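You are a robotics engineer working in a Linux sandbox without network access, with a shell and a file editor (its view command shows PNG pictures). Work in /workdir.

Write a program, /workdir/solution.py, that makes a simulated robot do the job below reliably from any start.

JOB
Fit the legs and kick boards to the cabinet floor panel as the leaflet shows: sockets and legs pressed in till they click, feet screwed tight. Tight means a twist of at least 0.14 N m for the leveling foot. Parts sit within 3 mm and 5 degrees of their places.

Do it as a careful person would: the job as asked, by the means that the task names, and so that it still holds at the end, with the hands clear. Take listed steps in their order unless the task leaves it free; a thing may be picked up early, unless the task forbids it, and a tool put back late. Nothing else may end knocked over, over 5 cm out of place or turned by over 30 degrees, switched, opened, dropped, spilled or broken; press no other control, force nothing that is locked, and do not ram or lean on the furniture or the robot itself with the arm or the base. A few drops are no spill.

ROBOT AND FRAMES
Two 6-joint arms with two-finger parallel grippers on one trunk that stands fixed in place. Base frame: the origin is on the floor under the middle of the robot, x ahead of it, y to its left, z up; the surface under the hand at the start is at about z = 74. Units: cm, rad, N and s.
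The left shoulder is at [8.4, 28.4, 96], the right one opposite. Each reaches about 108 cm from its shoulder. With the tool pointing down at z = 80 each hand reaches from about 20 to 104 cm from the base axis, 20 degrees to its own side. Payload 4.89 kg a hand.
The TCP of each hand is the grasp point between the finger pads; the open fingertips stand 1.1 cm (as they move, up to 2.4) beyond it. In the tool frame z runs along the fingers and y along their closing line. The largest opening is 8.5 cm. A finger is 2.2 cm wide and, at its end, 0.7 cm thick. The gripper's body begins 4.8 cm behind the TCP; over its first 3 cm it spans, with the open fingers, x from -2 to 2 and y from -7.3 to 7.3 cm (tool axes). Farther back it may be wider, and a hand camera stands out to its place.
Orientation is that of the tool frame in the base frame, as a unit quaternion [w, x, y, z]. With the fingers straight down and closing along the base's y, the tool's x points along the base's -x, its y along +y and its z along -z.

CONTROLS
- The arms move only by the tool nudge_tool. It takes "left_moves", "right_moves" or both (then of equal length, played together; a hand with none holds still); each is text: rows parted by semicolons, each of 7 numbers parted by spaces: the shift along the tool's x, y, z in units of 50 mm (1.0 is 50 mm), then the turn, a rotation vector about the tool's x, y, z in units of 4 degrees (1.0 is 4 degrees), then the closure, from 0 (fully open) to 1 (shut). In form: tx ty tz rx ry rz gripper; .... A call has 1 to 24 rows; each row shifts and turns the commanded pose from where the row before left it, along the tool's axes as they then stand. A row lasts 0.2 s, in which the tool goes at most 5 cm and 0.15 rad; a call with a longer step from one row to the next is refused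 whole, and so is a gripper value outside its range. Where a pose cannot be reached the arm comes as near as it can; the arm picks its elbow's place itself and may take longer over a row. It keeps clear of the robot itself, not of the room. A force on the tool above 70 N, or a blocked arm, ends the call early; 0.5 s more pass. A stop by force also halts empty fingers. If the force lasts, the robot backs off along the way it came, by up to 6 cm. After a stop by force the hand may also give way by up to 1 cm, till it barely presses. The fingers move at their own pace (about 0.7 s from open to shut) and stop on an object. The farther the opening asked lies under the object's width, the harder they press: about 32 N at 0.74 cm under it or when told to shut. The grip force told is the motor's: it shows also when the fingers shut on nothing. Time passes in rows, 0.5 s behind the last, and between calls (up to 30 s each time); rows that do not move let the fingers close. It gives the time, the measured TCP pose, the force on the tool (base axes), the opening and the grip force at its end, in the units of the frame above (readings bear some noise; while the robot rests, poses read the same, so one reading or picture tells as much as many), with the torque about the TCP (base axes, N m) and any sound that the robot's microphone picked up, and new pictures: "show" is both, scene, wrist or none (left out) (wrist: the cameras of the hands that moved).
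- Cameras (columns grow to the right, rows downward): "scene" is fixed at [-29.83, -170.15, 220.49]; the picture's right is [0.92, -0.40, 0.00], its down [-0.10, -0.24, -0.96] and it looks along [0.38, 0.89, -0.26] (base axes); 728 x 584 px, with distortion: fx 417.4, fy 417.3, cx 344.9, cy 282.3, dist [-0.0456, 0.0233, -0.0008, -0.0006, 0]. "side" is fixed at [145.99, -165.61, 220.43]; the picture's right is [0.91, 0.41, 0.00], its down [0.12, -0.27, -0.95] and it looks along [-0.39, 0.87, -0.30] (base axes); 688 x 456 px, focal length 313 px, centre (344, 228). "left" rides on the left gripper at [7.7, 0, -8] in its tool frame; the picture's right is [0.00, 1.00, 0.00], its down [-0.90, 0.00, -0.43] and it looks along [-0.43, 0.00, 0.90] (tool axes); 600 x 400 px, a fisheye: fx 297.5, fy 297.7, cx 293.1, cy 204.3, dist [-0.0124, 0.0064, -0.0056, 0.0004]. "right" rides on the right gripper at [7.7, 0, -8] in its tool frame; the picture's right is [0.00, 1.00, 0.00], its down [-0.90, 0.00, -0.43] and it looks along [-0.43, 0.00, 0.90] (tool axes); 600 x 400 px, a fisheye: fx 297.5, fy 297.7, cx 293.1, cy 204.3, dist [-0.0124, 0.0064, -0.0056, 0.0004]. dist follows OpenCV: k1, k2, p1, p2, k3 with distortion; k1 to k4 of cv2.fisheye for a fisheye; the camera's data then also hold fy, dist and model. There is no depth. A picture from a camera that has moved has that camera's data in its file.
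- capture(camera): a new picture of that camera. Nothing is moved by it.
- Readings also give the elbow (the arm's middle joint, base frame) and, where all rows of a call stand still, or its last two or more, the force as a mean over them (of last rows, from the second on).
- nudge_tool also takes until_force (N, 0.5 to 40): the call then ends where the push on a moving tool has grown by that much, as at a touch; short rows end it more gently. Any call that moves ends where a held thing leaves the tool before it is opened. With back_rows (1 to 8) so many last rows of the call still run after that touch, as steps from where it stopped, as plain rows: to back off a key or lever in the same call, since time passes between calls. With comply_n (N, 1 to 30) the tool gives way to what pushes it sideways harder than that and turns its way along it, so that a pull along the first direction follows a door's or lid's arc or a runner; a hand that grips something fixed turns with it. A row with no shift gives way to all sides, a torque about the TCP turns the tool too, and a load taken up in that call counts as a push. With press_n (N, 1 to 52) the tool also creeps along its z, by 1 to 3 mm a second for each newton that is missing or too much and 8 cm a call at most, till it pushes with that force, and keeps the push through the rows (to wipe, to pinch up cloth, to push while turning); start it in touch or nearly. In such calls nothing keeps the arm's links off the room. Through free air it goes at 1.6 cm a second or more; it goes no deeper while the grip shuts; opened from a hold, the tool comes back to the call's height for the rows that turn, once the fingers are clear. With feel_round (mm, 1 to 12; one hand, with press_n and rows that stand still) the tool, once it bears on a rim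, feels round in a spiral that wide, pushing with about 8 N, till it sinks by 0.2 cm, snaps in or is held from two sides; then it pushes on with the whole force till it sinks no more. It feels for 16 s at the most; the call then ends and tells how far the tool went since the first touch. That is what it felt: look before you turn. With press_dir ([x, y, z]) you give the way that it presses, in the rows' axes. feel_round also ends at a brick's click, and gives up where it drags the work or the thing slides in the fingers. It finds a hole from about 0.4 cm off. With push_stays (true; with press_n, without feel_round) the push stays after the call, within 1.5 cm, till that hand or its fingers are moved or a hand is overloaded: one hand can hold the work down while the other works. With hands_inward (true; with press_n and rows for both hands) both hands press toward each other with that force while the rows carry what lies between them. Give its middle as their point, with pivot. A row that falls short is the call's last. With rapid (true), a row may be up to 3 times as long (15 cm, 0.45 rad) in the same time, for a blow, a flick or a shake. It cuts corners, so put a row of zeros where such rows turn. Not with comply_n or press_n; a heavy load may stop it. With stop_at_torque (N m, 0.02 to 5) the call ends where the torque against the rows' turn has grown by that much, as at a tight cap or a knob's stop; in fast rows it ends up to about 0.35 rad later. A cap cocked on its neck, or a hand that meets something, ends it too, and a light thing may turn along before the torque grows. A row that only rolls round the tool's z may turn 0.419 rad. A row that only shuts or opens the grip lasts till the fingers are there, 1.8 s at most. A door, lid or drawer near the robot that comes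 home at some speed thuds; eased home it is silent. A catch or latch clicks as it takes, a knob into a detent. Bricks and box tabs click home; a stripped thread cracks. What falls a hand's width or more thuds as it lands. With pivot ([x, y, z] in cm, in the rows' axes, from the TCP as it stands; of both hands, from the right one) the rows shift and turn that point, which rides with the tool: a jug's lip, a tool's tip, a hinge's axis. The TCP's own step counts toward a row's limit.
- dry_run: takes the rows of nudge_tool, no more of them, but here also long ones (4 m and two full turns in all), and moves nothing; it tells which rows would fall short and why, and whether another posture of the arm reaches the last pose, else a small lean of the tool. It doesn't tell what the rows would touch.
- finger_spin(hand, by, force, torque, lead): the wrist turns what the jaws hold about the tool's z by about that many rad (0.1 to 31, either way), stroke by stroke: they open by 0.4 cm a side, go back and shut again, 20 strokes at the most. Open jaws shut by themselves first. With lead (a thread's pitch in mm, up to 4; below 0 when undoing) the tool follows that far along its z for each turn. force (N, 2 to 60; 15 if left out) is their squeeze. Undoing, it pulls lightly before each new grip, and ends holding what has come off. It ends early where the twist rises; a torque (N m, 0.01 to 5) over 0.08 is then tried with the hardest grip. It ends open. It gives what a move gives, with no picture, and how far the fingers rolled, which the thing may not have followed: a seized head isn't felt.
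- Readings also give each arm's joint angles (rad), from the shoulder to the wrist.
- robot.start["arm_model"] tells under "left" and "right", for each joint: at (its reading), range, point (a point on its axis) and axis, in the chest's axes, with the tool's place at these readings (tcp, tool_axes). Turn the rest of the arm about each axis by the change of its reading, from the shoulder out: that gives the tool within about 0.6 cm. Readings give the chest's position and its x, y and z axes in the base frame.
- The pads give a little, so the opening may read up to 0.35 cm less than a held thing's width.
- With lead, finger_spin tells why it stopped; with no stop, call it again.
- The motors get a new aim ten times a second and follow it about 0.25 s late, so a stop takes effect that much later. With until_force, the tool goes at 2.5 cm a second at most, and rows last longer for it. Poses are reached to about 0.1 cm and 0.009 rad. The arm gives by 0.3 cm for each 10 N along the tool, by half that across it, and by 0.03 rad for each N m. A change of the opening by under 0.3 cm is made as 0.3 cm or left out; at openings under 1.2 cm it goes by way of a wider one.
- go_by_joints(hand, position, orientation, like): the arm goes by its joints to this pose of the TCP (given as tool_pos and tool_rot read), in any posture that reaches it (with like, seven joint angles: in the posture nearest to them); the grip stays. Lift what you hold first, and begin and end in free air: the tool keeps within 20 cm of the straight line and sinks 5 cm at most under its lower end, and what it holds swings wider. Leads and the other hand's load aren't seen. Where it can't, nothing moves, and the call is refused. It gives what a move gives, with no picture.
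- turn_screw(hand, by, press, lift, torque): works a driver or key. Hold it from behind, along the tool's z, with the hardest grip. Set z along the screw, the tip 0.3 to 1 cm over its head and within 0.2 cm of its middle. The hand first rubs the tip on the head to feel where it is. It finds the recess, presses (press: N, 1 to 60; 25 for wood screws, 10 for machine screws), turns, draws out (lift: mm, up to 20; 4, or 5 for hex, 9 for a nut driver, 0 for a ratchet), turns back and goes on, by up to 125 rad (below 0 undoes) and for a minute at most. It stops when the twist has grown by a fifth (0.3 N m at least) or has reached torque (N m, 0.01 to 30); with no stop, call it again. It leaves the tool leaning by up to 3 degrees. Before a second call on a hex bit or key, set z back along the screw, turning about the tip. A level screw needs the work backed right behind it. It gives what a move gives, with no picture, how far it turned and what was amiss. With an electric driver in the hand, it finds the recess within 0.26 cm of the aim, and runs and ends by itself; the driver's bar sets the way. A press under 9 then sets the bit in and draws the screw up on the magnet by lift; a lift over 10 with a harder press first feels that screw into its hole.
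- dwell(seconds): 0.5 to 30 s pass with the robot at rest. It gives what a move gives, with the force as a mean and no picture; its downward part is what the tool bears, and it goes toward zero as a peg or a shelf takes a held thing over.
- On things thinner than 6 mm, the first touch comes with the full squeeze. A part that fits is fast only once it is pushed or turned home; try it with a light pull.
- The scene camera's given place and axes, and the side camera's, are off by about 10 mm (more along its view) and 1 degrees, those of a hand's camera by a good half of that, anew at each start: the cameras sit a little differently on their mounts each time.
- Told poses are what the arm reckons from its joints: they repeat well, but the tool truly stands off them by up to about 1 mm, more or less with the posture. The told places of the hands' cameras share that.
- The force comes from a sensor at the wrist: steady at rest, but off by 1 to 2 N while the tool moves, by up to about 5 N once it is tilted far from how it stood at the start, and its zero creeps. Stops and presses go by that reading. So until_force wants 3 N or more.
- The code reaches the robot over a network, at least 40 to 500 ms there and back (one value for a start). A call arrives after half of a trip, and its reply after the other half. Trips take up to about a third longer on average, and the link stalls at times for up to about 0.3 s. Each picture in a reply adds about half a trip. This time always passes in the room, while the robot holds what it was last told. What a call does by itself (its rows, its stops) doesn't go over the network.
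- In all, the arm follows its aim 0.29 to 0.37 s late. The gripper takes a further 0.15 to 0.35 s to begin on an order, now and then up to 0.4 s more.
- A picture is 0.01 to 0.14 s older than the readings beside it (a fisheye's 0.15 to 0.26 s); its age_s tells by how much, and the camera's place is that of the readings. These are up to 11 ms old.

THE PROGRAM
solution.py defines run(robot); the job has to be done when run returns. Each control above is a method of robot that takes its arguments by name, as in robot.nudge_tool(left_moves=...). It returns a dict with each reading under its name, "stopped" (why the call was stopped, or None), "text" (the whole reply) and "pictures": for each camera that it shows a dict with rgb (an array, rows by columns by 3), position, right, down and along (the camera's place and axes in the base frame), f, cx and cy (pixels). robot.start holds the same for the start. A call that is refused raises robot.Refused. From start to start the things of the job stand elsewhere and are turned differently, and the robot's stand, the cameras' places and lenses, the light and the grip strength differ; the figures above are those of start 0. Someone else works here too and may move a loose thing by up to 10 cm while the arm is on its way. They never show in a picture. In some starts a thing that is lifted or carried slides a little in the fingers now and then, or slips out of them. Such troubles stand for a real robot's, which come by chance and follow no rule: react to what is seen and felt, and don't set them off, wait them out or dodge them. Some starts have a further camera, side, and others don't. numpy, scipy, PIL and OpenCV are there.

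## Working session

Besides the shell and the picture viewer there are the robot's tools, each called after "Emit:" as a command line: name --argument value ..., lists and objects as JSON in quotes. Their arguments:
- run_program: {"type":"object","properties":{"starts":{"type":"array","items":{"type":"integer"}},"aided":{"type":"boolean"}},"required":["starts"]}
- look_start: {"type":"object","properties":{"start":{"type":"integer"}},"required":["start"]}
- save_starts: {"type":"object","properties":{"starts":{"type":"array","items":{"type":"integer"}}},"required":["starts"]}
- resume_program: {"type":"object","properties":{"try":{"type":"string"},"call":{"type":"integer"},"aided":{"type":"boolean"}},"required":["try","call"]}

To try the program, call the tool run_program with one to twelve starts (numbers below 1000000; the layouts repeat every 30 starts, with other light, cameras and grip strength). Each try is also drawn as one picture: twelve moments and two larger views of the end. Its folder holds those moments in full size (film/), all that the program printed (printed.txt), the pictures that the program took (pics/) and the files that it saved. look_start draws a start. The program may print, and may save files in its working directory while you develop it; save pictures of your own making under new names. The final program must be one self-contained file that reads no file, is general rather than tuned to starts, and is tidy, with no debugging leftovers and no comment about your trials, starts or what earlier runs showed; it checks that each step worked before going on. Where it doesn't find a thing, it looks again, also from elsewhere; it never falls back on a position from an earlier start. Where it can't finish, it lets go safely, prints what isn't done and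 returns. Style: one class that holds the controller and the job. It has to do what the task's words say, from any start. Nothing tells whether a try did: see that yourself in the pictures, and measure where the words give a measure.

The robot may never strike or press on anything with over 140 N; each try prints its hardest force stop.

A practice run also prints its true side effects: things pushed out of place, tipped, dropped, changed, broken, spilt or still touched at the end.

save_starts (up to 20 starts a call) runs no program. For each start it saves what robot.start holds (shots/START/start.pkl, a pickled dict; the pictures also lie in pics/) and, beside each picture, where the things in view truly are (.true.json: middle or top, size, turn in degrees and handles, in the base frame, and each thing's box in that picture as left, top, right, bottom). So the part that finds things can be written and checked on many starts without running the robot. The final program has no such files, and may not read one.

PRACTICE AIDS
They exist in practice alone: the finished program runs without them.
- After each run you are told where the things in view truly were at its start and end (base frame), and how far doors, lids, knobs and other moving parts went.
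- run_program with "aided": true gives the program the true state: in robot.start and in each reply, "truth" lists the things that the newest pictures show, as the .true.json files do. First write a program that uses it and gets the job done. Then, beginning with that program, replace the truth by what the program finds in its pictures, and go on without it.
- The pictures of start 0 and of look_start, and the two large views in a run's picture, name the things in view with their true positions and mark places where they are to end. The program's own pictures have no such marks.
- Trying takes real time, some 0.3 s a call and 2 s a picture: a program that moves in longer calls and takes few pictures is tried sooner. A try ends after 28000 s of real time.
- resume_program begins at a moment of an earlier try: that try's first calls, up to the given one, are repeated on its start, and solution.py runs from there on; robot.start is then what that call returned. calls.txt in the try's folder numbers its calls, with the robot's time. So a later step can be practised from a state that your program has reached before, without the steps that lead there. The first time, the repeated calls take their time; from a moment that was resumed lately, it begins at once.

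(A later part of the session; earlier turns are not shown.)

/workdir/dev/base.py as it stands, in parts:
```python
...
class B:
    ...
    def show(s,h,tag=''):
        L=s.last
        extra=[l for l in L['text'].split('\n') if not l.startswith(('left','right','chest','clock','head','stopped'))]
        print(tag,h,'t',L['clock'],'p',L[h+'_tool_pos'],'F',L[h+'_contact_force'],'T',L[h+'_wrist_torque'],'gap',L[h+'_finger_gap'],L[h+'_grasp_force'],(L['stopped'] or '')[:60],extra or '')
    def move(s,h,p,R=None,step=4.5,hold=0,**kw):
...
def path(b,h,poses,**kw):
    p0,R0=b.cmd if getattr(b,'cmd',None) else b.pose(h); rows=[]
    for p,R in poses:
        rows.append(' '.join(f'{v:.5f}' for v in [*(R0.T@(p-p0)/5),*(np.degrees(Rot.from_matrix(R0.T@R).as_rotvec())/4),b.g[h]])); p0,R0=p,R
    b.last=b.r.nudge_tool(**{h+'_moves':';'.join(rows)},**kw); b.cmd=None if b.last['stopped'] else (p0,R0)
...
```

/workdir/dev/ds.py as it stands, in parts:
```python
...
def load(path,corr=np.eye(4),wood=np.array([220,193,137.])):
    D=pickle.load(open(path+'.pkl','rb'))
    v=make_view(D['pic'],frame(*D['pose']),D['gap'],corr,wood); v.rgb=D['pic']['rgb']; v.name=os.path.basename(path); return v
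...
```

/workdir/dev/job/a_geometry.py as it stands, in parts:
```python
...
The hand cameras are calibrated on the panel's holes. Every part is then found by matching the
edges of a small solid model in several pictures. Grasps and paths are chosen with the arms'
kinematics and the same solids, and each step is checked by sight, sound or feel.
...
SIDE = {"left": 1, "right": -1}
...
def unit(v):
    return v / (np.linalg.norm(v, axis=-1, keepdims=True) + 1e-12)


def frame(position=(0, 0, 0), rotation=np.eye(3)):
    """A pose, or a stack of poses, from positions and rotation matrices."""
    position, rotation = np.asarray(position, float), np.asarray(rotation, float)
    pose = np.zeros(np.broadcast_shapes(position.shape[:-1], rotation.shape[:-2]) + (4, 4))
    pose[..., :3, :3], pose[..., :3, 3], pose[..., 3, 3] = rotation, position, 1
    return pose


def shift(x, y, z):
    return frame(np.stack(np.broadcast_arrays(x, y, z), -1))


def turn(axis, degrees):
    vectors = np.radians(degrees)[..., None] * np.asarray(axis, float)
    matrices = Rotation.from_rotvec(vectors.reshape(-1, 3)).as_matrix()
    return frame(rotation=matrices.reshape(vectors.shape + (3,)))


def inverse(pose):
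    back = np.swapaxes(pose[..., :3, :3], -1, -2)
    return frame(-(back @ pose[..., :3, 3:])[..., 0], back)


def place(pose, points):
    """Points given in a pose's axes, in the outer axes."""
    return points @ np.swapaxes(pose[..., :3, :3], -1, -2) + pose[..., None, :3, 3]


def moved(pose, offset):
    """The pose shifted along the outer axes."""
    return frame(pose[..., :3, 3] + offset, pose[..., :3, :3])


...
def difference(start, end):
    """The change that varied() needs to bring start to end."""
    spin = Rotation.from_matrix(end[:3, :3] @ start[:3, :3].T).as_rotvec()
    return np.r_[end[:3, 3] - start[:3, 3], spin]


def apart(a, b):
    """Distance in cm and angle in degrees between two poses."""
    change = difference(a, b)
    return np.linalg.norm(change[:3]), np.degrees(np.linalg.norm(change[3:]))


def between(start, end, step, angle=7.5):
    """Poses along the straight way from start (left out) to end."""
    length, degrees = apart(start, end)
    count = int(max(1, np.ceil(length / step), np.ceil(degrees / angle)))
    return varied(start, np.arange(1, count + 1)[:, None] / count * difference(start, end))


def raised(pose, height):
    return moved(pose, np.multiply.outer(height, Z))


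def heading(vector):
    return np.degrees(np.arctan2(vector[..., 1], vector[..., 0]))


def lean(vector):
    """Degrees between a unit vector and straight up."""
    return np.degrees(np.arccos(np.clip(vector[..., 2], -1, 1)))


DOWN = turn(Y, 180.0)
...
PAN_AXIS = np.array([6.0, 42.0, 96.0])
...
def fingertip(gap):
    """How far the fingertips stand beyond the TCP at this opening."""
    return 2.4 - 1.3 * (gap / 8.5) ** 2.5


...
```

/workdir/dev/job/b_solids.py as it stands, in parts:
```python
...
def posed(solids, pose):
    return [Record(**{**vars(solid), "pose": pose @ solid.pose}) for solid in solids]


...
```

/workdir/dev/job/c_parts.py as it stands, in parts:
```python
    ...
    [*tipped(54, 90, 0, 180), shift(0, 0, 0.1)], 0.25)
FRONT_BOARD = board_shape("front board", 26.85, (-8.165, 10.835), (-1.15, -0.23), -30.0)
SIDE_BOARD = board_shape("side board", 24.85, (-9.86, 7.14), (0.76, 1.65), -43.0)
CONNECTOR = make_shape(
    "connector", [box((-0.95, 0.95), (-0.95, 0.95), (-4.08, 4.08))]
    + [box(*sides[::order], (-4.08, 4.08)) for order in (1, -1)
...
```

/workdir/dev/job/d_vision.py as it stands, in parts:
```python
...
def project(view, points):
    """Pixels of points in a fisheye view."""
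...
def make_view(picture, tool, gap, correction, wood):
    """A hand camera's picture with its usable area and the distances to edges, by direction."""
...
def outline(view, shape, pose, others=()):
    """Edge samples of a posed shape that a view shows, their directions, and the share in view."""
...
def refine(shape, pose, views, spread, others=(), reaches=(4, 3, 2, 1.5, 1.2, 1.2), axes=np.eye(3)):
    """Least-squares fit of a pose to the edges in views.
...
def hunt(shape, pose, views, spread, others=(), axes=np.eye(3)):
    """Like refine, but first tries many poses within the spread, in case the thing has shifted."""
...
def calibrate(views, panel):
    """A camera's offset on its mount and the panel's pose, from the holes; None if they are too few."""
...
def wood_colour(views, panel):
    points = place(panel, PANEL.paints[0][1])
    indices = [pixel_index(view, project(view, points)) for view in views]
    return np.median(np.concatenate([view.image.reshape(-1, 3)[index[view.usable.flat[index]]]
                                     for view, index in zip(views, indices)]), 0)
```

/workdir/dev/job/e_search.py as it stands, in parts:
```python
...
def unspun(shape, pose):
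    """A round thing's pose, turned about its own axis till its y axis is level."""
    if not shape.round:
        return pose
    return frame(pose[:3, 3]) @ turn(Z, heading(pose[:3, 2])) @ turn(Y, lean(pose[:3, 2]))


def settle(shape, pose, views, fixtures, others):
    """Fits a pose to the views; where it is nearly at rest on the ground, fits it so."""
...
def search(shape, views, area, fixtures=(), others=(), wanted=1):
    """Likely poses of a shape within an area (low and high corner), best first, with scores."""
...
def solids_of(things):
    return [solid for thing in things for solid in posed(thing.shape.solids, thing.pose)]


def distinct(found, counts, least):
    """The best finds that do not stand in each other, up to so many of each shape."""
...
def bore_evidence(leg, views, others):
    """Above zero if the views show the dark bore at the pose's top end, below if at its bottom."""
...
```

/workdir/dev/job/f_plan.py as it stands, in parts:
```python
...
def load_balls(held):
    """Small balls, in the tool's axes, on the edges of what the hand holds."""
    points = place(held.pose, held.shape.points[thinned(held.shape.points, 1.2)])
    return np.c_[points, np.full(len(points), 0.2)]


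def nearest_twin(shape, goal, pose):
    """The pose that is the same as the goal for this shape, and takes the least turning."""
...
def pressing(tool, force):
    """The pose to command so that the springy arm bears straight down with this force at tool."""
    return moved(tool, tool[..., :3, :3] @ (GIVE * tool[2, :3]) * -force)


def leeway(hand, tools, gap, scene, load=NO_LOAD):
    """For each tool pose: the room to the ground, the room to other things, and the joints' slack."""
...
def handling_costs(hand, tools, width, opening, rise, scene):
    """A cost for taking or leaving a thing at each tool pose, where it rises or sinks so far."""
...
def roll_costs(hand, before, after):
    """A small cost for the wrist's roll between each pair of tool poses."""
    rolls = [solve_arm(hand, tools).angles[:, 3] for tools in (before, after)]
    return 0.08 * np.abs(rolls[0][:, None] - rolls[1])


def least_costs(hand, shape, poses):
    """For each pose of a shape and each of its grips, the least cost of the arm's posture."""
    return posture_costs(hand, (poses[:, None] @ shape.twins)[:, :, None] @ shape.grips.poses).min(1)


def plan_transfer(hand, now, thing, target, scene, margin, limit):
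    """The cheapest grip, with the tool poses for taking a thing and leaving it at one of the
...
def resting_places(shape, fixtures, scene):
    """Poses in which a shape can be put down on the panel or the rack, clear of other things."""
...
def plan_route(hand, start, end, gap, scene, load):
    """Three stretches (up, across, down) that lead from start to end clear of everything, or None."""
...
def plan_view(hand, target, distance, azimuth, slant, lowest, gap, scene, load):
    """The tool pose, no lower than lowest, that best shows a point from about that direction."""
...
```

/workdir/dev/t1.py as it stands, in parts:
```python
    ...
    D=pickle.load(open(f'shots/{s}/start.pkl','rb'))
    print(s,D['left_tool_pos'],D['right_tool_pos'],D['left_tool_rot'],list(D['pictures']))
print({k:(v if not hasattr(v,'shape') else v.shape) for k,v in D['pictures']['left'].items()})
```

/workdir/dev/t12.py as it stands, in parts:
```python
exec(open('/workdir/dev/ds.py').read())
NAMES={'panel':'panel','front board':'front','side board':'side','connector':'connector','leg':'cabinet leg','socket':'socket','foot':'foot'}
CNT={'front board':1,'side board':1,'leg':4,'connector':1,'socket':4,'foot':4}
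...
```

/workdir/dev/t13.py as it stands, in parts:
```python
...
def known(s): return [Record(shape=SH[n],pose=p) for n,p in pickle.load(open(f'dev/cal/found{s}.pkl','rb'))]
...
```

```bash
cd /workdir; cat > dev/job/g_job.py <<'E'


# ------------------------------------------------------------------------------------ job

ROOM_GROUND = [box((52, 150), (-90, 90), (TABLE - 9, TABLE))]
ROOM_THINGS = [box((70, 150), (68, 90), (TABLE, 160))]
NOT_YET_SEEN = [box((52, 150), (-90, 90), (TABLE, 88)), box((102, 150), (-40, 40), (TABLE, 115))]
PARKED = {hand: frame((50, 45 * side, 108)) @ DOWN for hand, side in SIDE.items()}
OTHER_HAND = {"left": "right", "right": "left"}

# Where to look, from the panel's middle (ahead, to the hand's side), and from where (yaw, slant).
PANEL_VIEWS = ((0, 4, 75, 28), (0, 0, 0, 8), (0, 12, -85, 33))
SUPPLY_VIEWS = ((-15, 22, -35, 8), (12, 24, 0, 13), (0, 42, 0, 13), (3, 42, 80, 28), (-15, 34, 50, 12))
SUPPLIES = {"right": (RACK, (SIDE_BOARD, FRONT_BOARD), (LEG, CONNECTOR)), "left": (TRAY, (SOCKET, FOOT))}

# Sideways offsets that are tried in turn when a part lands on the rim of its place.
OFFSETS = [(0, 0)] * 2 + [(radius * np.cos(angle), radius * np.sin(angle)) for radius, count in ((0.09, 5), (0.18, 8))
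                          for angle in np.arange(count) * 4 * np.pi / (count + 1 - count % 2)]
PITCH, TIGHT = 0.4, 0.3


def make_steps():
    """The leaflet's steps. Each place has its pose on the panel, the height above it at which
    the part begins to enter, and the height at which the hand lets go."""
    def spot(shape, pose, entry, release=0.0):
        return Record(shape=shape, pose=pose, entry=entry, release=release, part=None, done=False)

    return [[spot(SOCKET, shift(x, y, 1.6), 1.2) for x, y, _ in HOLES],
            [spot(LEG, shift(x, y, 5.6), 2.0) for x, y, _ in HOLES],
            [spot(FRONT_BOARD, shift(-12.3, 1.335, 5.0) @ turn(Z, -90.0), 5.97)],
            [spot(SIDE_BOARD, shift(1.36, -13.3, 5.0), 4.06)],
            [spot(CONNECTOR, shift(-12.3, -13.3, 5.0), 8.16, 4.0)],
            [spot(FOOT, shift(x, y, 9.9), 1.82) for x, y, _ in HOLES]]


class Assembler:
    """Drives one hand at a time, with the other parked. A step that fails raises RuntimeError."""

    def __init__(self, robot):
        self.robot, self.readings, self.sounds = robot, robot.start, ""
        self.hand, self.held = "left", None
        self.aim = self.tool()
        self.opening = 8.5
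        self.cameras = {hand: Record(correction=np.eye(4), wood=np.array([220.0, 193, 137])) for hand in SIDE}
        self.fixed, self.loose = {}, []
        self.steps = make_steps()
        self.spots = sum(self.steps, [])

    # What is known of the room

    @property
    def panel(self):
        return self.fixed["panel"]

    def fixtures(self):
        return [thing for thing in self.fixed.values() if thing.shape is not LEAFLET]

    def fitted(self, but=None):
        return [Record(shape=spot.shape, pose=self.panel.pose @ spot.part)
                for spot in self.spots if spot.part is not None and spot is not but]

    def solids(self, but=None):
        """The solids of all known things but one, for telling what hides what."""
        things = [*self.fixed.values(), *self.loose, *self.fitted(but)]
        return [solid for solid in solids_of([thing for thing in things if thing is not but])
                if solid.half.min() > 0.02]

    def scene(self, hand, but=None):
        """What a hand has to keep clear of: the ground, and all other things."""
        side = -SIDE[hand]
        things = ROOM_THINGS + [box((30, 58), sorted((37 * side, 66 * side)), (104, 150))]
        if len(self.fixed) < 4:
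            things = things + NOT_YET_SEEN
        solids = self.solids(but)
        flat = [solid.half[:2].min() > 10 and solid.pose[2, 2] > 0.9 for solid in solids]
        return Record(ground=ROOM_GROUND + [solid for solid, low in zip(solids, flat) if low],
                      things=things + [solid for solid, low in zip(solids, flat) if not low])

    def missing(self, shape):
        """How many parts of a shape are still needed and not known."""
        return (sum(spot.shape is shape and spot.part is None for spot in self.spots)
                - sum(thing.shape is shape for thing in self.loose))

    # Moving the hand

    def reading(self, name):
        return np.array(self.readings[f"{self.hand}_{name}"])

    def tool(self):
        return frame(self.reading("tool_pos"), Rotation.from_quat(np.roll(self.reading("tool_rot"), -1)).as_matrix())

    def bulk(self, but=None):
        """The opening, the scene and the load with which the hand moves now."""
        gap = self.held.width if self.held else self.opening
        return gap, self.scene(self.hand, but), load_balls(self.held) if self.held else NO_LOAD

    def follow(self, poses, settle=2, **stops):
        """Leads the commanded pose through poses, one a row. Tells whether nothing stopped it."""
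        poses = [self.aim, *poses, *[poses[-1]] * settle]
        rows = []
        for before, after in zip(poses, poses[1:]):
            step = difference(np.eye(4), inverse(before) @ after)
            numbers = (*step[:3] / 5, *np.degrees(step[3:]) / 4, 1 if self.held else 1 - self.opening / 8.5)
            rows.append(" ".join(f"{number:.5f}" for number in numbers))
        stopped = None
        while rows and not stopped:
            self.readings = self.robot.nudge_tool(**{f"{self.hand}_moves": ";".join(rows[:24])}, **stops)
            rows, stopped = rows[24:], self.readings["stopped"]
            self.sounds += "".join(line for line in self.readings["text"].splitlines() if line.startswith("heard"))
        self.aim = self.tool() if stopped else poses[-1]
        if self.held and self.reading("finger_gap") < self.held.width - 0.7:
            name, self.held = self.held.shape.name, None
            raise RuntimeError(f"the {name} is not in the fingers")
        return not stopped

    def glide(self, pose, step=2.0, **stops):
        """A straight move that begins in free air."""
        self.aim = self.tool()
        return self.follow(between(self.aim, pose, step), **stops)

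    def feel(self, pose, step=0.5, force=5.0):
        """A straight move that ends at a touch. Tells how far short of the pose it ended."""
        self.glide(pose, step, until_force=force)
        return apart(self.tool(), pose)[0]

    def hold_still_at(self, pose):
        for _ in range(3):
            self.glide(pose, 1.0)
            distance, degrees = apart(self.tool(), pose)
            if distance < 0.025 and degrees < 0.12:
                break

    def set_opening(self, opening):
        self.held, self.opening = None, min(opening, 8.5)
        self.follow([self.aim], 0)

    def travel(self, pose):
        """Goes to a pose by a clear route, feeling its way down among the parts."""
        self.aim = self.tool()
        stretches = plan_route(self.hand, self.aim, pose, *self.bulk())
        if stretches is None:
            raise RuntimeError("no clear route")
        up, across, down = stretches
        high = down[:, 2, 3] > 88
        arrived = self.follow([*up, up[-1], *across, across[-1], *down[high]])
        if arrived and not high.all():
            arrived = self.feel(pose) < 0.5
        if not arrived or apart(self.tool(), pose)[0] > 1:
            raise RuntimeError("the hand was stopped on its way")

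    def park(self):
        self.opening = 8.5 if self.tool()[2, 3] > 92 else self.opening
        if apart(self.tool(), PARKED[self.hand])[0] > 1:
            self.travel(PARKED[self.hand])

    def use(self, hand):
        if hand != self.hand:
            self.park()
            self.hand = hand
            self.aim, self.opening = self.tool(), float(self.reading("finger_gap"))

    # Looking

    def view(self, picture, tool, gap):
        camera = self.cameras[self.hand]
        return make_view(picture, tool, gap, camera.correction, camera.wood)

    def look(self):
        picture = self.robot.capture(camera=self.hand)["pictures"][self.hand]
        return self.view(picture, self.tool(), float(self.reading("finger_gap")))

    def look_at(self, target, distance, azimuth, slant, lowest=94):
        """A list with a view of the target from about that direction; empty if there is none."""
        pose = plan_view(self.hand, np.array(target), distance, azimuth, slant, lowest, *self.bulk())
        if pose is None:
            return []
        self.travel(pose)
        return [self.look()]

    def look_round(self, table, twist=0):
        side, views = SIDE[self.hand], []
        if not self.held:
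            self.opening = 8.5 if self.tool()[2, 3] > 92 else self.opening
        for ahead, aside, yaw, slant in table:
            target = self.panel.pose[:3, 3] + (ahead, side * aside, 0)
            views += self.look_at(target, 31, 180 - side * (yaw + twist), slant + abs(twist) / 4)
        return views

    def find_panel(self):
        self.use("right")
        views = []
        for target, azimuth in (((80, -8), 180), ((80, 12), 220), ((76, -28), 150), ((88, -5), 240)):
            views += self.look_at((*target, TABLE), 42, azimuth, 18)
            found = search(PANEL, views, ((62, -35), (102, 25)))
            if found and found[0].score > 0.45:
                self.fixed["panel"] = found[0]
                return
        raise RuntimeError("the floor panel is not found")

    def calibrate_camera(self):
        """Finds how the hand's camera sits on its mount; gives the views that this took."""
        camera, views = self.cameras[self.hand], []
        for twist in (0, 30, -30):
            views += self.look_round(PANEL_VIEWS, twist)
            fit = calibrate(views, self.panel.pose) or (twist and calibrate(views[-3:], self.panel.pose))
            if fit:
                camera.correction, self.panel.pose = fit
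                camera.wood = wood_colour([self.view(*view.shot) for view in views], self.panel.pose)
                return [self.view(*view.shot) for view in views]
        raise RuntimeError(f"the {self.hand} camera does not find the panel's holes")

    def supply_area(self, hand):
        corners = self.panel.pose[:2, 3] + np.array([(-32, 8), (32, 62)]) * (1, SIDE[hand])
        return corners.min(0), corners.max(0)

    def find_fixed(self, shape, views, area):
        found = search(shape, views, area)
        if found and found[0].score > 0.2:
            self.fixed[shape.name] = found[0]

    def find_parts(self, shapes, views, area):
        """Adds to the loose parts those of these shapes that are missing and show in the views."""
        counts = {shape.name: self.missing(shape) for shape in shapes}
        found = []
        for shape in shapes:
            if counts[shape.name]:
                others = self.solids() + solids_of(distinct(found, counts, 0.52))
                found += search(shape, views, area, self.fixtures(), others, counts[shape.name])
        for thing in distinct(found, counts, 0.3):
            thing.inspected = False
            self.loose.append(thing)

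    def inspect(self, thing):
        """Looks closely at a loose part from two sides; forgets it if it is not there."""
        shape, pose = thing.shape, thing.pose
        self.loose = [other for other in self.loose if other is not thing]
        others, lying = self.solids(), 25 < lean(pose[:3, 2]) < 155
        self.loose.append(thing)
        self.opening = 8.5 if self.tool()[2, 3] > 92 else self.opening
        first = heading(pose[:3, 2]) if lying and shape.size < 6 else 120
        views = sum((self.look_at(pose[:3, 3], 14 + shape.size, first + turned, 38, 88)
                     for turned in ((0, 180) if lying and shape.size < 6 else (0, 120))), [])
        found = search(shape, views, (pose[:2, 3] - 3.5, pose[:2, 3] + 3.5), self.fixtures(), others)
        kept = settle(shape, pose, views, self.fixtures(), others)
        best = max([Record(pose=kept, score=agreement(shape, kept, views, others)), *found], key=lambda fit: fit.score)
        thing.pose, thing.score, thing.inspected = best.pose, best.score, True
        if shape is LEG and bore_evidence(thing, views, others) < 0:
            thing.pose = unspun(LEG, thing.pose @ DOWN)
        if thing.score < 0.45:
            self.loose.pop()

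    def survey(self, hand, views=(), twist=0, whole=False):
        """Finds anew the holder on a hand's side and the parts that belong there."""
        self.use(hand)
        holder, *groups = SUPPLIES[hand]
        views = [*views, *self.look_round(SUPPLY_VIEWS, twist)]
        area, middle = self.supply_area(hand), self.panel.pose[:2, 3]
        self.find_fixed(holder, views, (area[0] + 11, area[1] - 11))
        if "leaflet" not in self.fixed:
            self.find_fixed(LEAFLET, views, (middle + (18, -25), middle + (45, 25)))
        names = [shape.name for group in groups for shape in group]
        self.loose = [thing for thing in self.loose if thing.shape.name not in names]
        if whole:
            area = np.minimum(area[0], middle - 30), np.maximum(area[1], middle + 30)
        for group in groups:
            self.find_parts(group, views, area)

    def confirm_parts(self):
        for thing in list(self.loose):
            if thing.score < 0.5 and not thing.inspected:
                self.use("left" if thing.pose[1, 3] > self.panel.pose[1, 3] else "right")
                self.inspect(thing)

    def look_again(self, shape, twist):
        """Surveys the panel and a shape's side of the table, where things are not as they were."""
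        hand = "left" if shape is SOCKET or shape is FOOT else "right"
        self.use(hand)
        views = self.look_round(PANEL_VIEWS, twist)
        self.sight_panel(views, wide=True)
        self.survey(hand, views, twist, whole=True)
        self.confirm_parts()

    def assembly(self):
        """The panel with what is fitted to it, as one shape."""
        parts = [(PANEL, np.eye(4))] + [(spot.shape, spot.part) for spot in self.spots if spot.done]
        whole = Record(**vars(PANEL))
        whole.solids = [solid for shape, pose in parts for solid in posed(shape.solids, pose)]
        order = np.random.default_rng(0).permutation(sum(len(shape.points) for shape, _ in parts))
        whole.points = np.concatenate([place(pose, shape.points) for shape, pose in parts])[order]
        whole.along, whole.normal = (np.concatenate([getattr(shape, name) @ pose[:3, :3].T for shape, pose in parts])[order]
                                     for name in ("along", "normal"))
        return whole

    def held_solids(self):
        return posed(self.held.shape.solids, self.tool() @ self.held.pose) if self.held else []

    def sight_panel(self, views, wide=False):
        """Brings the panel's pose up to date; tells whether it was seen."""
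        whole, others = self.assembly(), solids_of(self.loose) + self.held_solids()
        starts = [self.panel.pose]
        if wide:
            middle = self.panel.pose[:2, 3]
            starts += [thing.pose for thing in search(PANEL, views, (middle - 12, middle + 12))[:2]
                       if apart(thing.pose, self.panel.pose)[1] < 60]
        poses = [hunt(whole, start, views, [0.3, 0.3, 0.1, 0.15, 0.15, 1.2], others) for start in starts]
        score, pose = max(((agreement(whole, pose, views, others), pose) for pose in poses), key=lambda fit: fit[0])
        if score > 0.4:
            self.panel.pose = pose
        return score > 0.4

    def sight_held(self, view):
        """Measures how the part lies in the fingers."""
        held, tool = self.held, self.tool()
        spread = [0.3, 0.08, 0.3, 1.0, 4.0, 0.6]
        pose = hunt(held.shape, tool @ held.pose, [view], spread, axes=tool[:3, :3])
        held.pose = inverse(tool) @ pose
        if agreement(held.shape, pose, [view]) < 0.35:
            raise RuntimeError(f"the {held.shape.name} lies badly in the fingers")

    def sight_part(self, spot, views):
        """Measures a part at its place; tells its height above the seat, or None if it is not there."""
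        shape, others = spot.shape, self.solids(spot)
        goal = self.panel.pose @ spot.pose
        poses = [refine(shape, raised(goal, height), views, [0.15, 0.15, 0.4, 1.5, 1.5, 1], others)
                 for height in np.arange(0, spot.entry, 0.6)]
        score, pose = max(((agreement(shape, pose, views, others), pose) for pose in poses), key=lambda fit: fit[0])
        spot.part = inverse(self.panel.pose) @ pose if score > 0.4 else None
        return (pose - goal)[2, 3] if score > 0.4 else None

    # Taking and leaving parts

    def best_plan(self, things, target, limit=25.0):
        best = None
        for margin in (2.0, 1.0):
            for hand, thing in product((self.hand, OTHER_HAND[self.hand]), things):
                extra = (hand != self.hand) * 0.6 + (2 - margin)
                now = self.tool() if hand == self.hand else PARKED[hand]
                plan = plan_transfer(hand, now, thing, target, self.scene(hand, thing), margin, limit - extra)
                if plan:
                    best, limit = plan, plan.cost + extra
            if limit < 5:
                break
        return best

    def choose(self, spot):
        """The best way to bring a loose part to the spot, or else to a better position for that."""
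        shape, goal = spot.shape, raised(self.panel.pose @ spot.pose, spot.release)
        things = sorted((thing for thing in self.loose if thing.shape is shape), key=lambda thing: lean(thing.pose[:3, 2]))
        direct = self.best_plan(things, Record(poses=goal[None], costs=np.zeros(1), final=True,
                                               rise=spot.entry - spot.release + 2.5))
        if direct and direct.cost < 9:
            return direct
        poses = resting_places(shape, self.fixtures(), self.scene(self.hand))
        if not len(poses):
            return direct
        onward = np.min([(least_costs(hand, shape, poses) + least_costs(hand, shape, goal[None])
                          + shape.grips.unhandy).min(1) for hand in SIDE], 0)
        target = Record(poses=poses, costs=np.minimum(onward, 12) + 4, final=False, rise=LIFT)
        return self.best_plan(things, target, direct.cost if direct else 35.0) or direct

    def take(self, plan):
        """Grips a part after a last look. Tells whether it did; if not, the plan is out of date."""
        thing, shape = plan.thing, plan.thing.shape
        self.use(plan.hand)
        if self.tool()[2, 3] > 92 or plan.opening < self.opening:
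            self.opening = plan.opening
        self.travel(plan.pick @ shift(0, 0, -STAND_OFF))
        self.set_opening(plan.opening)
        views, others = [self.look()], self.solids(thing)
        pose = hunt(shape, thing.pose, views, [0.4, 0.4, 0.08, 1.5, 1.5, 4], others)
        if agreement(shape, pose, views, others) < 0.42:
            raise RuntimeError(f"the {shape.name} is not where it was")
        grip, (distance, degrees) = inverse(thing.pose) @ plan.pick, apart(thing.pose, pose)
        thing.pose = pose
        if shape is LEG and not thing.inspected and bore_evidence(thing, views, others) < 0:
            thing.pose = unspun(LEG, pose @ DOWN)
            return False
        if distance > 0.6 or degrees > 8:
            return False
        tool = pose @ grip
        self.glide(tool @ shift(0, 0, 1 - STAND_OFF))
        if self.feel(tool) > 0.3:
            raise RuntimeError(f"the fingers met something beside the {shape.name}")
        self.loose = [other for other in self.loose if other is not thing]
        self.held = Record(shape=shape, pose=inverse(self.tool()) @ pose, width=plan.width, opening=plan.opening)
        self.follow([self.aim], 1)
        if self.reading("finger_gap") > plan.width + 0.5:
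            self.set_opening(plan.opening)
            raise RuntimeError(f"the {shape.name} is gripped askew")
        return True

    def lift(self):
        self.glide(raised(self.tool(), LIFT), 0.6)

    def let_go(self):
        self.set_opening(self.held.opening if self.held else self.opening)
        self.follow(between(self.aim, self.aim @ shift(0, 0, -STAND_OFF), 1.0))

    def holding_pose(self, goals, rise):
        """The handiest tool pose that has the held part at one of the goals, and that goal."""
        held = self.held
        goals = (goals[:, None] @ held.shape.twins).reshape(-1, 4, 4)
        if held.shape.round:
            goals = np.array([nearest_twin(held.shape, goals[0], self.tool() @ held.pose), *goals])
        tools = goals @ inverse(held.pose)
        costs = (handling_costs(self.hand, tools, held.width, held.opening, rise, self.scene(self.hand))
                 + roll_costs(self.hand, self.tool()[None], tools)[0])
        if not np.isfinite(costs).any():
            raise RuntimeError(f"the {held.shape.name} cannot be put there from this grip")
        return goals[costs.argmin()]

    def put_down(self, goal):
        """Sets the held part down in a resting pose."""
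        held = self.held
        self.travel(raised(goal, 3) @ inverse(held.pose))
        try:
            self.sight_held(self.look())
        except RuntimeError as trouble:
            print(trouble)
        self.glide(raised(goal, 1.5) @ inverse(held.pose))
        self.feel(raised(goal, -0.3) @ inverse(held.pose), 0.15, 3.0)
        self.loose.append(Record(shape=held.shape, pose=goal, score=1.0, inspected=lean(goal[:3, 2]) < 5))
        self.let_go()

    def fetch(self, spot):
        """Ends with a part for the spot in the hand; gives the pose in which it is to go there."""
        for _ in range(12):
            if not any(thing.shape is spot.shape for thing in self.loose):
                raise RuntimeError(f"no {spot.shape.name} is found")
            plan = self.choose(spot)
            if plan is None:
                raise RuntimeError(f"no {spot.shape.name} can be gripped where it lies")
            if not plan.thing.inspected and (lean(plan.thing.pose[:3, 2]) > 40 or spot.shape is CONNECTOR):
                self.use(plan.hand)
                self.inspect(plan.thing)
            elif self.take(plan):
                self.lift()
                if plan.final:
                    return raised(plan.goal, -spot.release)
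                self.put_down(plan.goal)
        raise RuntimeError(f"the {spot.shape.name} cannot be taken")

    # Fitting parts

    def aim_by_sight(self, spot, goal):
        """Holds the part beside its place and looks at both; gives the pose that it has to reach."""
        held = self.held
        tool = goal @ inverse(held.pose)
        away = -goal[:3, 1] if spot.shape.size > 6 else -unit(tool[:3, 0] * (1, 1, 0))
        poses = np.array([moved(tool, aside * away + (spot.entry + height) * Z)
                          for aside in (4.5, 3, -4.5, 0) for height in (2.5, 4.5)])
        free = (leeway(self.hand, poses, *self.bulk()) > [1, 1, 0.03]).all(-1)
        self.travel(poses[free.argmax() if free.any() else -2])
        view, before = self.look(), self.panel.pose
        self.sight_held(view)
        if not self.sight_panel([view]):
            raise RuntimeError("the panel is not where it was")
        goal = self.panel.pose @ inverse(before) @ goal
        if spot.shape is CONNECTOR:
            goal = moved(goal, self.boards_offset(view, goal))
        return nearest_twin(spot.shape, goal, self.tool() @ held.pose)

    def boards_offset(self, view, corner):
        """How far the boards' ends, which have some play, lie from their nominal place."""
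        offset = np.zeros(3)
        for spot in self.spots:
            if spot.shape.size > 6:
                nominal = self.panel.pose @ spot.pose
                pose = refine(spot.shape, nominal, [view], [0.1, 0.1, 0.02, 0.3, 0.05, 0.4],
                              self.solids(spot) + self.held_solids(), (3, 2, 1.5, 1.2))
                offset += nominal[:3, 1] * ((pose @ inverse(nominal) @ corner - corner)[:3, 3] @ nominal[:3, 1])
        return offset

    def height_above(self, goal):
        return (self.tool() @ self.held.pose - goal)[2, 3]

    def enter(self, spot, goal):
        """Tries gently to lower the held part past the rim of its place; tells whether it went."""
        tool = goal @ inverse(self.held.pose)
        self.glide(raised(tool, spot.entry + 1.2))
        self.hold_still_at(raised(tool, spot.entry + 0.45))
        torque = self.reading("wrist_torque")
        self.feel(raised(tool, spot.entry - 0.5), 0.08, 3.0)
        if self.height_above(goal) < spot.entry - 0.32 and np.linalg.norm(self.reading("wrist_torque") - torque) < 0.3:
            return True
        self.glide(raised(tool, spot.entry + 0.6))
        return False

    def insert(self, spot, goal):
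        """Leads the held part into its place till it touches; gives the pose of its seat."""
        for number, offset in enumerate(OFFSETS):
            if number < 2 or number % 7 == 0:
                goal = self.aim_by_sight(spot, goal)
            if self.enter(spot, moved(goal, (*offset, 0))):
                goal = moved(goal, (*offset, 0))
                spot.part = spot.pose
                tool = goal @ inverse(self.held.pose)
                if spot.entry > 3:
                    self.feel(raised(tool, spot.release + 0.5), 0.3, 4.0)
                self.feel(raised(tool, spot.release - 0.3), 0.1, 4.0)
                return goal
        raise RuntimeError(f"the {spot.shape.name} does not enter its place")

    def press(self, forces, floor):
        """Bears down ever harder till there is a click, or the tool has sunk to the floor's height."""
        self.sounds = ""
        for force in forces:
            self.follow(between(self.aim, pressing(self.tool(), force), 0.12))
            if "snap" in self.sounds or self.tool()[2, 3] < floor:
                break
        self.follow(between(self.aim, self.tool(), 0.3))
        return "snap" in self.sounds

    def push_home(self, spot):
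        """Pushes a part that stands in its place right down with the fingertips."""
        shape = spot.shape
        gap = 3.0 if shape is SOCKET else 0.0
        middle = shape.rings[:, 0].mean() if shape.size > 6 else 0
        top = self.panel.pose @ spot.pose @ shift(middle, 0, shape.points[:, 2].max())
        tilts = np.arange(-40.0, 41, 10)[:, None]
        tools = (top @ LEG.twins @ turn(Y, tilts) @ DOWN
                 @ shift(np.sign(tilts) * (0.1 if gap else 1.0), 0, -fingertip(gap) - 0.0 * tilts)).reshape(-1, 4, 4)
        height = spot.part[2, 3] - spot.pose[2, 3] + 2
        costs = handling_costs(self.hand, raised(tools, 0.4), gap, gap, height, self.scene(self.hand, spot))
        if not np.isfinite(costs).any():
            raise RuntimeError(f"the fingertips do not reach the {shape.name}")
        tool = tools[(costs + roll_costs(self.hand, self.tool()[None], tools)[0]).argmin()]
        self.travel(raised(tool, height + 1))
        self.set_opening(gap)
        self.feel(raised(tool, -0.3), 0.3, 8.0)
        clicked = self.press((15, 25, 35, 45) if shape.round else (12, 20, 28), tool[2, 3] - 0.25)
        self.let_go()
        return clicked

    def stroke(self, seat, sign):
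        """The poses of a turn about the foot's axis, as far as the arm can go: 1 tightens."""
        angles = np.arange(1, 43) * 7.5
        poses = frame(seat[:3, 3]) @ turn(Z, -sign * angles) @ frame(-seat[:3, 3]) @ self.tool()
        if self.held:
            poses = raised(poses, -sign * PITCH * angles / 360)
        gap = self.held.width if self.held else self.opening
        free = (leeway(self.hand, poses, gap, self.screwing_scene) > [0.1, 0.1, 0.04]).all(-1)
        return poses[:np.argmin([*free, False])]

    def twist(self, seat):
        """The torque with which the hand turns the foot about its axis, without the sensor's zero."""
        lever = (self.tool() - seat)[:3, 3] / 100
        return self.reading("wrist_torque")[2] + np.cross(lever, self.reading("contact_force"))[2]

    def screw_in(self, spot, seat):
        """Turns the held foot in, stroke by stroke, till it is tight."""
        held, height = self.held, self.height_above(seat)
        self.screwing_scene = self.scene(self.hand, spot)
        for _ in range(40):
            start, zero = self.tool(), self.twist(seat)
            poses = np.array([pressing(pose, 4) for pose in self.stroke(seat, 1)])
            if len(poses) and not self.follow(poses, stop_at_torque=0.14):
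                for _ in range(8):
                    onward = self.stroke(seat, 1)
                    if self.twist(seat) - zero > TIGHT + 0.06 or not len(onward):
                        break
                    self.follow([pressing(onward[0], 4)])
            height += (self.tool() - start)[2, 3]
            loaded = self.twist(seat)
            self.set_opening(held.width + 1.2)
            if loaded - self.twist(seat) > TIGHT:
                self.let_go()
                return height < 0.35
            tool = self.tool()
            self.aim = tool
            back = self.stroke(seat, -1)
            if len(back):
                self.follow(back)
            self.held = held
            self.follow([self.aim], 1)
        self.let_go()
        return False

    def secure(self, spot, seat):
        """Brings a part that has entered its place right home; tells whether that was felt or heard."""
        shape = spot.shape
        if shape is FOOT:
            return self.screw_in(spot, seat)
        if shape.round:
            home = self.press((14, 22, 30, 37, 44), self.tool()[2, 3] - self.height_above(seat) - 0.5)
        else:
            home = self.height_above(seat) < 0.2
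        self.let_go()
        return home

    def mend(self, spot):
        """Looks at a part whose state is not known, and pushes or screws it home if it is there."""
        target = (self.panel.pose @ spot.pose)[:3, 3] + 2 * Z
        views = self.look_at(target, 17 + spot.shape.size, 180, 35, 90)
        self.sight_panel(views)
        if self.sight_part(spot, views) is None:
            raise RuntimeError(f"the {spot.shape.name} is not at its place")
        seat = self.panel.pose @ spot.pose
        if spot.shape is FOOT:
            foot = Record(shape=FOOT, pose=self.panel.pose @ spot.part, inspected=True)
            part, spot.part = spot.part, None
            plan = self.best_plan([foot], Record(poses=seat[None], costs=np.zeros(1), final=True, rise=2))
            taken = plan and self.take(plan)
            spot.part = part
            return taken and self.screw_in(spot, seat)
        clicked = self.push_home(spot)
        height = self.sight_part(spot, [self.look()])
        return height is not None and (clicked or height < 0.2)

    def fit(self, spot):
        home = False
        if spot.part is None:
            home = self.secure(spot, self.insert(spot, self.fetch(spot)))
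        if not (home or self.mend(spot)):
            raise RuntimeError(f"the {spot.shape.name} is not home")
        spot.part, spot.done = spot.pose, True

    def free_the_hand(self, spot):
        """After trouble: leaves what is held in a safe place and draws the hand back."""
        if self.held and spot.part is None:
            self.glide(raised(self.tool(), 2))
            places = resting_places(self.held.shape, self.fixtures(), self.scene(self.hand))
            self.put_down(self.holding_pose(places, LIFT))
        elif self.tool()[2, 3] < 90:
            self.let_go()

    def fit_with_retries(self, spot):
        for attempt in range(8):
            try:
                if attempt:
                    self.free_the_hand(spot)
                if attempt and spot.part is None:
                    self.look_again(spot.shape, (0, 35, -35)[(attempt - 1) % 3])
                return self.fit(spot)
            except RuntimeError as trouble:
                print(f"Trying again: {trouble}.")
        raise RuntimeError(f"a {spot.shape.name} could not be fitted")

    def do_job(self):
        self.find_panel()
        for hand in ("right", "left"):
            self.use(hand)
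            self.survey(hand, self.calibrate_camera())
        self.confirm_parts()
        for step in self.steps:
            side = SIDE["left" if step[0].shape is SOCKET or step[0].shape is FOOT else "right"]
            shoulder = PAN_AXIS * (1, side, 1)
            for spot in sorted(step, key=lambda spot: -np.linalg.norm((self.panel.pose @ spot.pose)[:3, 3] - shoulder)):
                self.fit_with_retries(spot)
        self.park()


def run(robot):
    Assembler(robot).do_job()
E
cat > dev/harness.py <<'E'
"""dev harness: runs the job pieces with logging. Everything is recorded for offline replay."""
import os
os.environ['OMP_NUM_THREADS']='1'; os.environ['OPENBLAS_NUM_THREADS']='1'
import glob, pickle, sys, time, traceback, gzip
_src=os.environ.get('JOBDIR','/workdir/dev/job')
for _f in sorted(glob.glob(_src+'/[a-z]_*.py')): exec(compile(open(_f).read(),os.path.basename(_f),'exec'))
cv2.setNumThreads(1)
np.set_printoptions(precision=2,suppress=True,linewidth=200)
SHAPES={k.name:k for k in (PANEL,TRAY,RACK,LEAFLET,SOCKET,LEG,FOOT,FRONT_BOARD,SIDE_BOARD,CONNECTOR)}
class Proxy:
    def __init__(s,robot): s.r=robot; s.start=robot.start; s.Refused=robot.Refused; s.n=0; s.f=open('calls.pkl','wb'); s.truth={}; pickle.dump(('start',{},{k:v for k,v in robot.start.items() if k!='pictures'}),s.f)
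    def __getattr__(s,name):
        def call(**kw):
            r=getattr(s.r,name)(**kw); s.n+=1; pickle.dump((name,kw,r),s.f); s.f.flush()
            if r.get('truth'): s.seen=r['truth']
            return r
        return call
class Replay:
    class Refused(Exception): pass
    def __init__(s,d):
        s.f=open(d+'/calls.pkl','rb'); s.start=pickle.load(s.f)[2]; s.n=0; s.seen=[]
    def __getattr__(s,name):
        def call(**kw):
            try: n,k,r=pickle.load(s.f)
            except EOFError: raise SystemExit('end of record')
            s.n+=1
            if n!=name: raise SystemExit(f'diverged at {s.n}: {name} vs {n}')
            if r.get('truth'): s.seen=r['truth']
            return r
        return call
def pstr(p): return f'{p[:3,3]} tilt {lean(p[:3,2]):.1f} az {heading(p[:3,2] if lean(p[:3,2])>8 else p[:3,0]):.1f}'
class Pk(pickle.Pickler):
    def persistent_id(s,o): return o.name if type(o) is Record and getattr(o,'name',None) in SHAPES and o is SHAPES[o.name] else None
class Upk(pickle.Unpickler):
    def persistent_load(s,n): return SHAPES[n]
def load_state(path,robot=None):
    a=Assembler.__new__(Assembler); a.__dict__.update(Upk(open(path,'rb')).load()); a.robot=robot; return a
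exec(open('/workdir/dev/hooks.py').read())
E
cat > dev/hooks.py <<'E'
# logging subclass
LOG=open('log.txt','w',buffering=1) if os.path.basename(os.getcwd()).count('_start') else sys.stdout
def log(a,*w): print(f'[{a.robot.n:4d} {a.readings["clock"]:6.1f} {time.process_time():5.0f}]',*w,file=LOG)
def overlay(view,items,name,others=()):
    if LOG is sys.stdout: return
    im=cv2.resize((255*(view.shot[0]['rgb']/255.)**.7).astype('uint8'),None,fx=1.5,fy=1.5,interpolation=cv2.INTER_CUBIC)
    for k,(shape,pose) in enumerate(items):
        p=outline(view,shape,pose,others)[0]
        for u in (project(view,p)+.5)*1.5-.5: cv2.circle(im,(int(u[0]*16),int(u[1]*16)),14,[(255,0,0),(0,255,0),(0,255,255),(255,0,255)][k%4],-1,cv2.LINE_AA,4)
    os.makedirs('ov',exist_ok=True); cv2.imwrite(f'ov/{name}.jpg',im[::-1,::-1,::-1])
_agreement=agreement; SCORES=[]
def agreement(*a,**k):
    r=_agreement(*a,**k); SCORES.append(r); return r
def near_truth(a,shape,pose):
    key={'panel':'panel','front board':'front','side board':'side','connector':'connector','leg':'cabinet leg','socket':'socket','foot':'foot'}.get(shape.name)
    T=[t for t in a.robot.__dict__.get('seen',[]) if key and key in t['name']]
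    if not T: return ''
    c=place(pose,np.array([{'front board':[0,2.62,0],'side board':[0,2.62,0],'connector':[.6,.6,0]}.get(shape.name,[0,0,0.])]))[0]
    t=min(T,key=lambda t:np.linalg.norm(c-t['centre'])); return f"| truth d {c-t['centre']} yaw {t['yaw']} tilt {t['tilt']}"
class Dev(Assembler):
    def state(s,tag=''): log(s,tag,s.hand[0],'p',s.tool()[:3,3],'F',s.reading('contact_force'),'T',s.reading('wrist_torque'),'gap',s.reading('finger_gap'),(s.readings['stopped'] or '')[:90])
    def follow(s,poses,settle=2,**stops):
        before=s.sounds
        try: r=super().follow(poses,settle,**stops)
        except RuntimeError: s.state('  LOST'); raise
        if s.sounds!=before: log(s,'  sound',s.sounds[len(before):])
        if getattr(s,'verbose',0) or not r: s.state('  row'+(' STOP' if not r else '')+f' err {np.array(apart(s.tool(),poses[-1]))}')
        return r
    def look(s): s.lastview=super().look(); return s.lastview
    def find_panel(s): super().find_panel(); log(s,'panel',pstr(s.panel.pose),round(s.panel.score,2),near_truth(s,PANEL,s.panel.pose))
    def calibrate_camera(s):
        r=super().calibrate_camera(); c=s.cameras[s.hand]; d=difference(np.eye(4),c.correction); log(s,'cal',s.hand,len(r),d[:3],np.degrees(d[3:]),c.wood,pstr(s.panel.pose)); return r
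    def survey(s,*a,**k):
        super().survey(*a,**k); log(s,'survey',a[0],' '.join(f'{n}:{t.score:.2f}' for n,t in s.fixed.items()))
        for t in s.loose:
            if (t.shape.name in('socket','foot'))==(a[0]=='left'): log(s,'     ',t.shape.name,pstr(t.pose),round(t.score,2))
    def inspect(s,t):
        p=t.pose; super().inspect(t); log(s,'inspect',t.shape.name,pstr(t.pose),round(t.score,2),'moved',np.array(apart(p,t.pose)),near_truth(s,t.shape,t.pose)); overlay(s.lastview,[(t.shape,t.pose)],f'{s.robot.n:04d}_inspect')
    def choose(s,spot):
        t=time.process_time(); p=super().choose(spot)
        if p:
            g=inverse(p.thing.pose)@p.pick
            log(s,'plan',p.hand,p.thing.shape.name,pstr(p.thing.pose),f'cost {p.cost:.1f} final {p.final} open {p.opening:.1f} lean {lean(-p.pick[:3,2]):.0f}->{lean(-(p.goal@g)[:3,2]):.0f} cam {place(g,CAMERA[None])[0]} tcp {g[:3,3]} goal {p.goal[:3,3]} ({time.process_time()-t:.1f}s)')
        return p
    def take(s,plan):
        p=plan.thing.pose; n=len(SCORES); s.lastview=None
        try: r=super().take(plan); return r
        finally:
            if s.lastview: log(s,'take',pstr(plan.thing.pose),'moved',np.array(apart(p,plan.thing.pose)),'score',np.array(SCORES[n:]),'gap',s.reading('finger_gap'),s.reading('grasp_force'),'F',s.reading('contact_force'),near_truth(s,plan.thing.shape,plan.thing.pose)); overlay(s.lastview,[(plan.thing.shape,plan.thing.pose)],f'{s.robot.n:04d}_take')
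    def sight_held(s,view):
        p=s.held.pose
        try: super().sight_held(view)
        finally: d=difference(p,s.held.pose); log(s,'  held d',d[:3],np.degrees(d[3:]),f'score {SCORES[-1]:.2f}',near_truth(s,s.held.shape,s.tool()@s.held.pose))
    def sight_panel(s,views,wide=False):
        p=s.panel.pose; r=super().sight_panel(views,wide); d=difference(p,s.panel.pose); log(s,'  panel d',d[:3],np.degrees(d[3:]),f'score {SCORES[-1]:.2f}',near_truth(s,PANEL,s.panel.pose))
        if views: overlay(views[-1],[(s.assembly(),s.panel.pose)]+([(s.held.shape,s.tool()@s.held.pose)] if s.held else []),f'{s.robot.n:04d}_aim')
        return r
    def sight_part(s,spot,views):
        n=len(SCORES); r=super().sight_part(spot,views); log(s,'  part',spot.shape.name,r,np.array(SCORES[n:]),'' if r is None else pstr(inverse(spot.pose)@spot.part)); return r
    def boards_offset(s,*a): r=super().boards_offset(*a); log(s,'  boards offset',r); return r
    def enter(s,spot,goal):
        s.verbose=1; r=super().enter(spot,goal); log(s,'enter',r,f'{s.height_above(goal)-spot.entry:.2f}'); return r
    def insert(s,spot,goal):
        r=super().insert(spot,goal); log(s,'touch at',f'{s.height_above(r):.2f}'); return r
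    def aim_by_sight(s,*a): s.verbose=0; return super().aim_by_sight(*a)
    def screw_in(s,*a): s.verbose=1; r=super().screw_in(*a); log(s,'screwed',r); return r
    def push_home(s,*a): s.verbose=1; return super().push_home(*a)
    def let_go(s): s.verbose=0; super().let_go()
    def save(s,name):
        if LOG is not sys.stdout: Pk(open(f'st_{s.robot.n:04d}_{name}.pkl','wb')).dump({k:v for k,v in s.__dict__.items() if k not in('robot','lastview')})
    def fit(s,spot):
        log(s,'=====',spot.shape.name,spot.pose[:2,3]); s.verbose=0; s.save(spot.shape.name.replace(' ',''))
        try: super().fit(spot)
        except RuntimeError as e: log(s,'TROUBLE',e); raise
def dev_run(robot):
    a=Dev(Proxy(robot))
    try: a.do_job(); log(a,'DONE',[s.done for s in a.spots].count(True))
    except Exception: log(a,traceback.format_exc()); print(traceback.format_exc()[-600:])
E
cat > dev/build.py <<'E'
import sys,glob,shutil,os,time
if sys.argv[1:]==['dev']:
    d='/workdir/dev/snap/'+time.strftime('%d%H%M%S'); shutil.copytree('/workdir/dev/job',d)
    open('/workdir/solution.py','w').write(f"import os, sys\nos.environ['JOBDIR']={d!r}\nsys.path.insert(0,'/workdir/dev')\nfrom harness import dev_run as run\n")
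else:
    open('/workdir/solution.py','w').write(''.join(open(f).read() for f in sorted(glob.glob('/workdir/dev/job/[a-z]_*.py'))))
E
python3 dev/build.py dev; cd /tmp; python3 -c "
import sys; sys.path.insert(0,'/workdir'); import solution"; df -h /workdir | tail -1
```

```text
/dev/vda        252G  2.1G   80G   3% /
```

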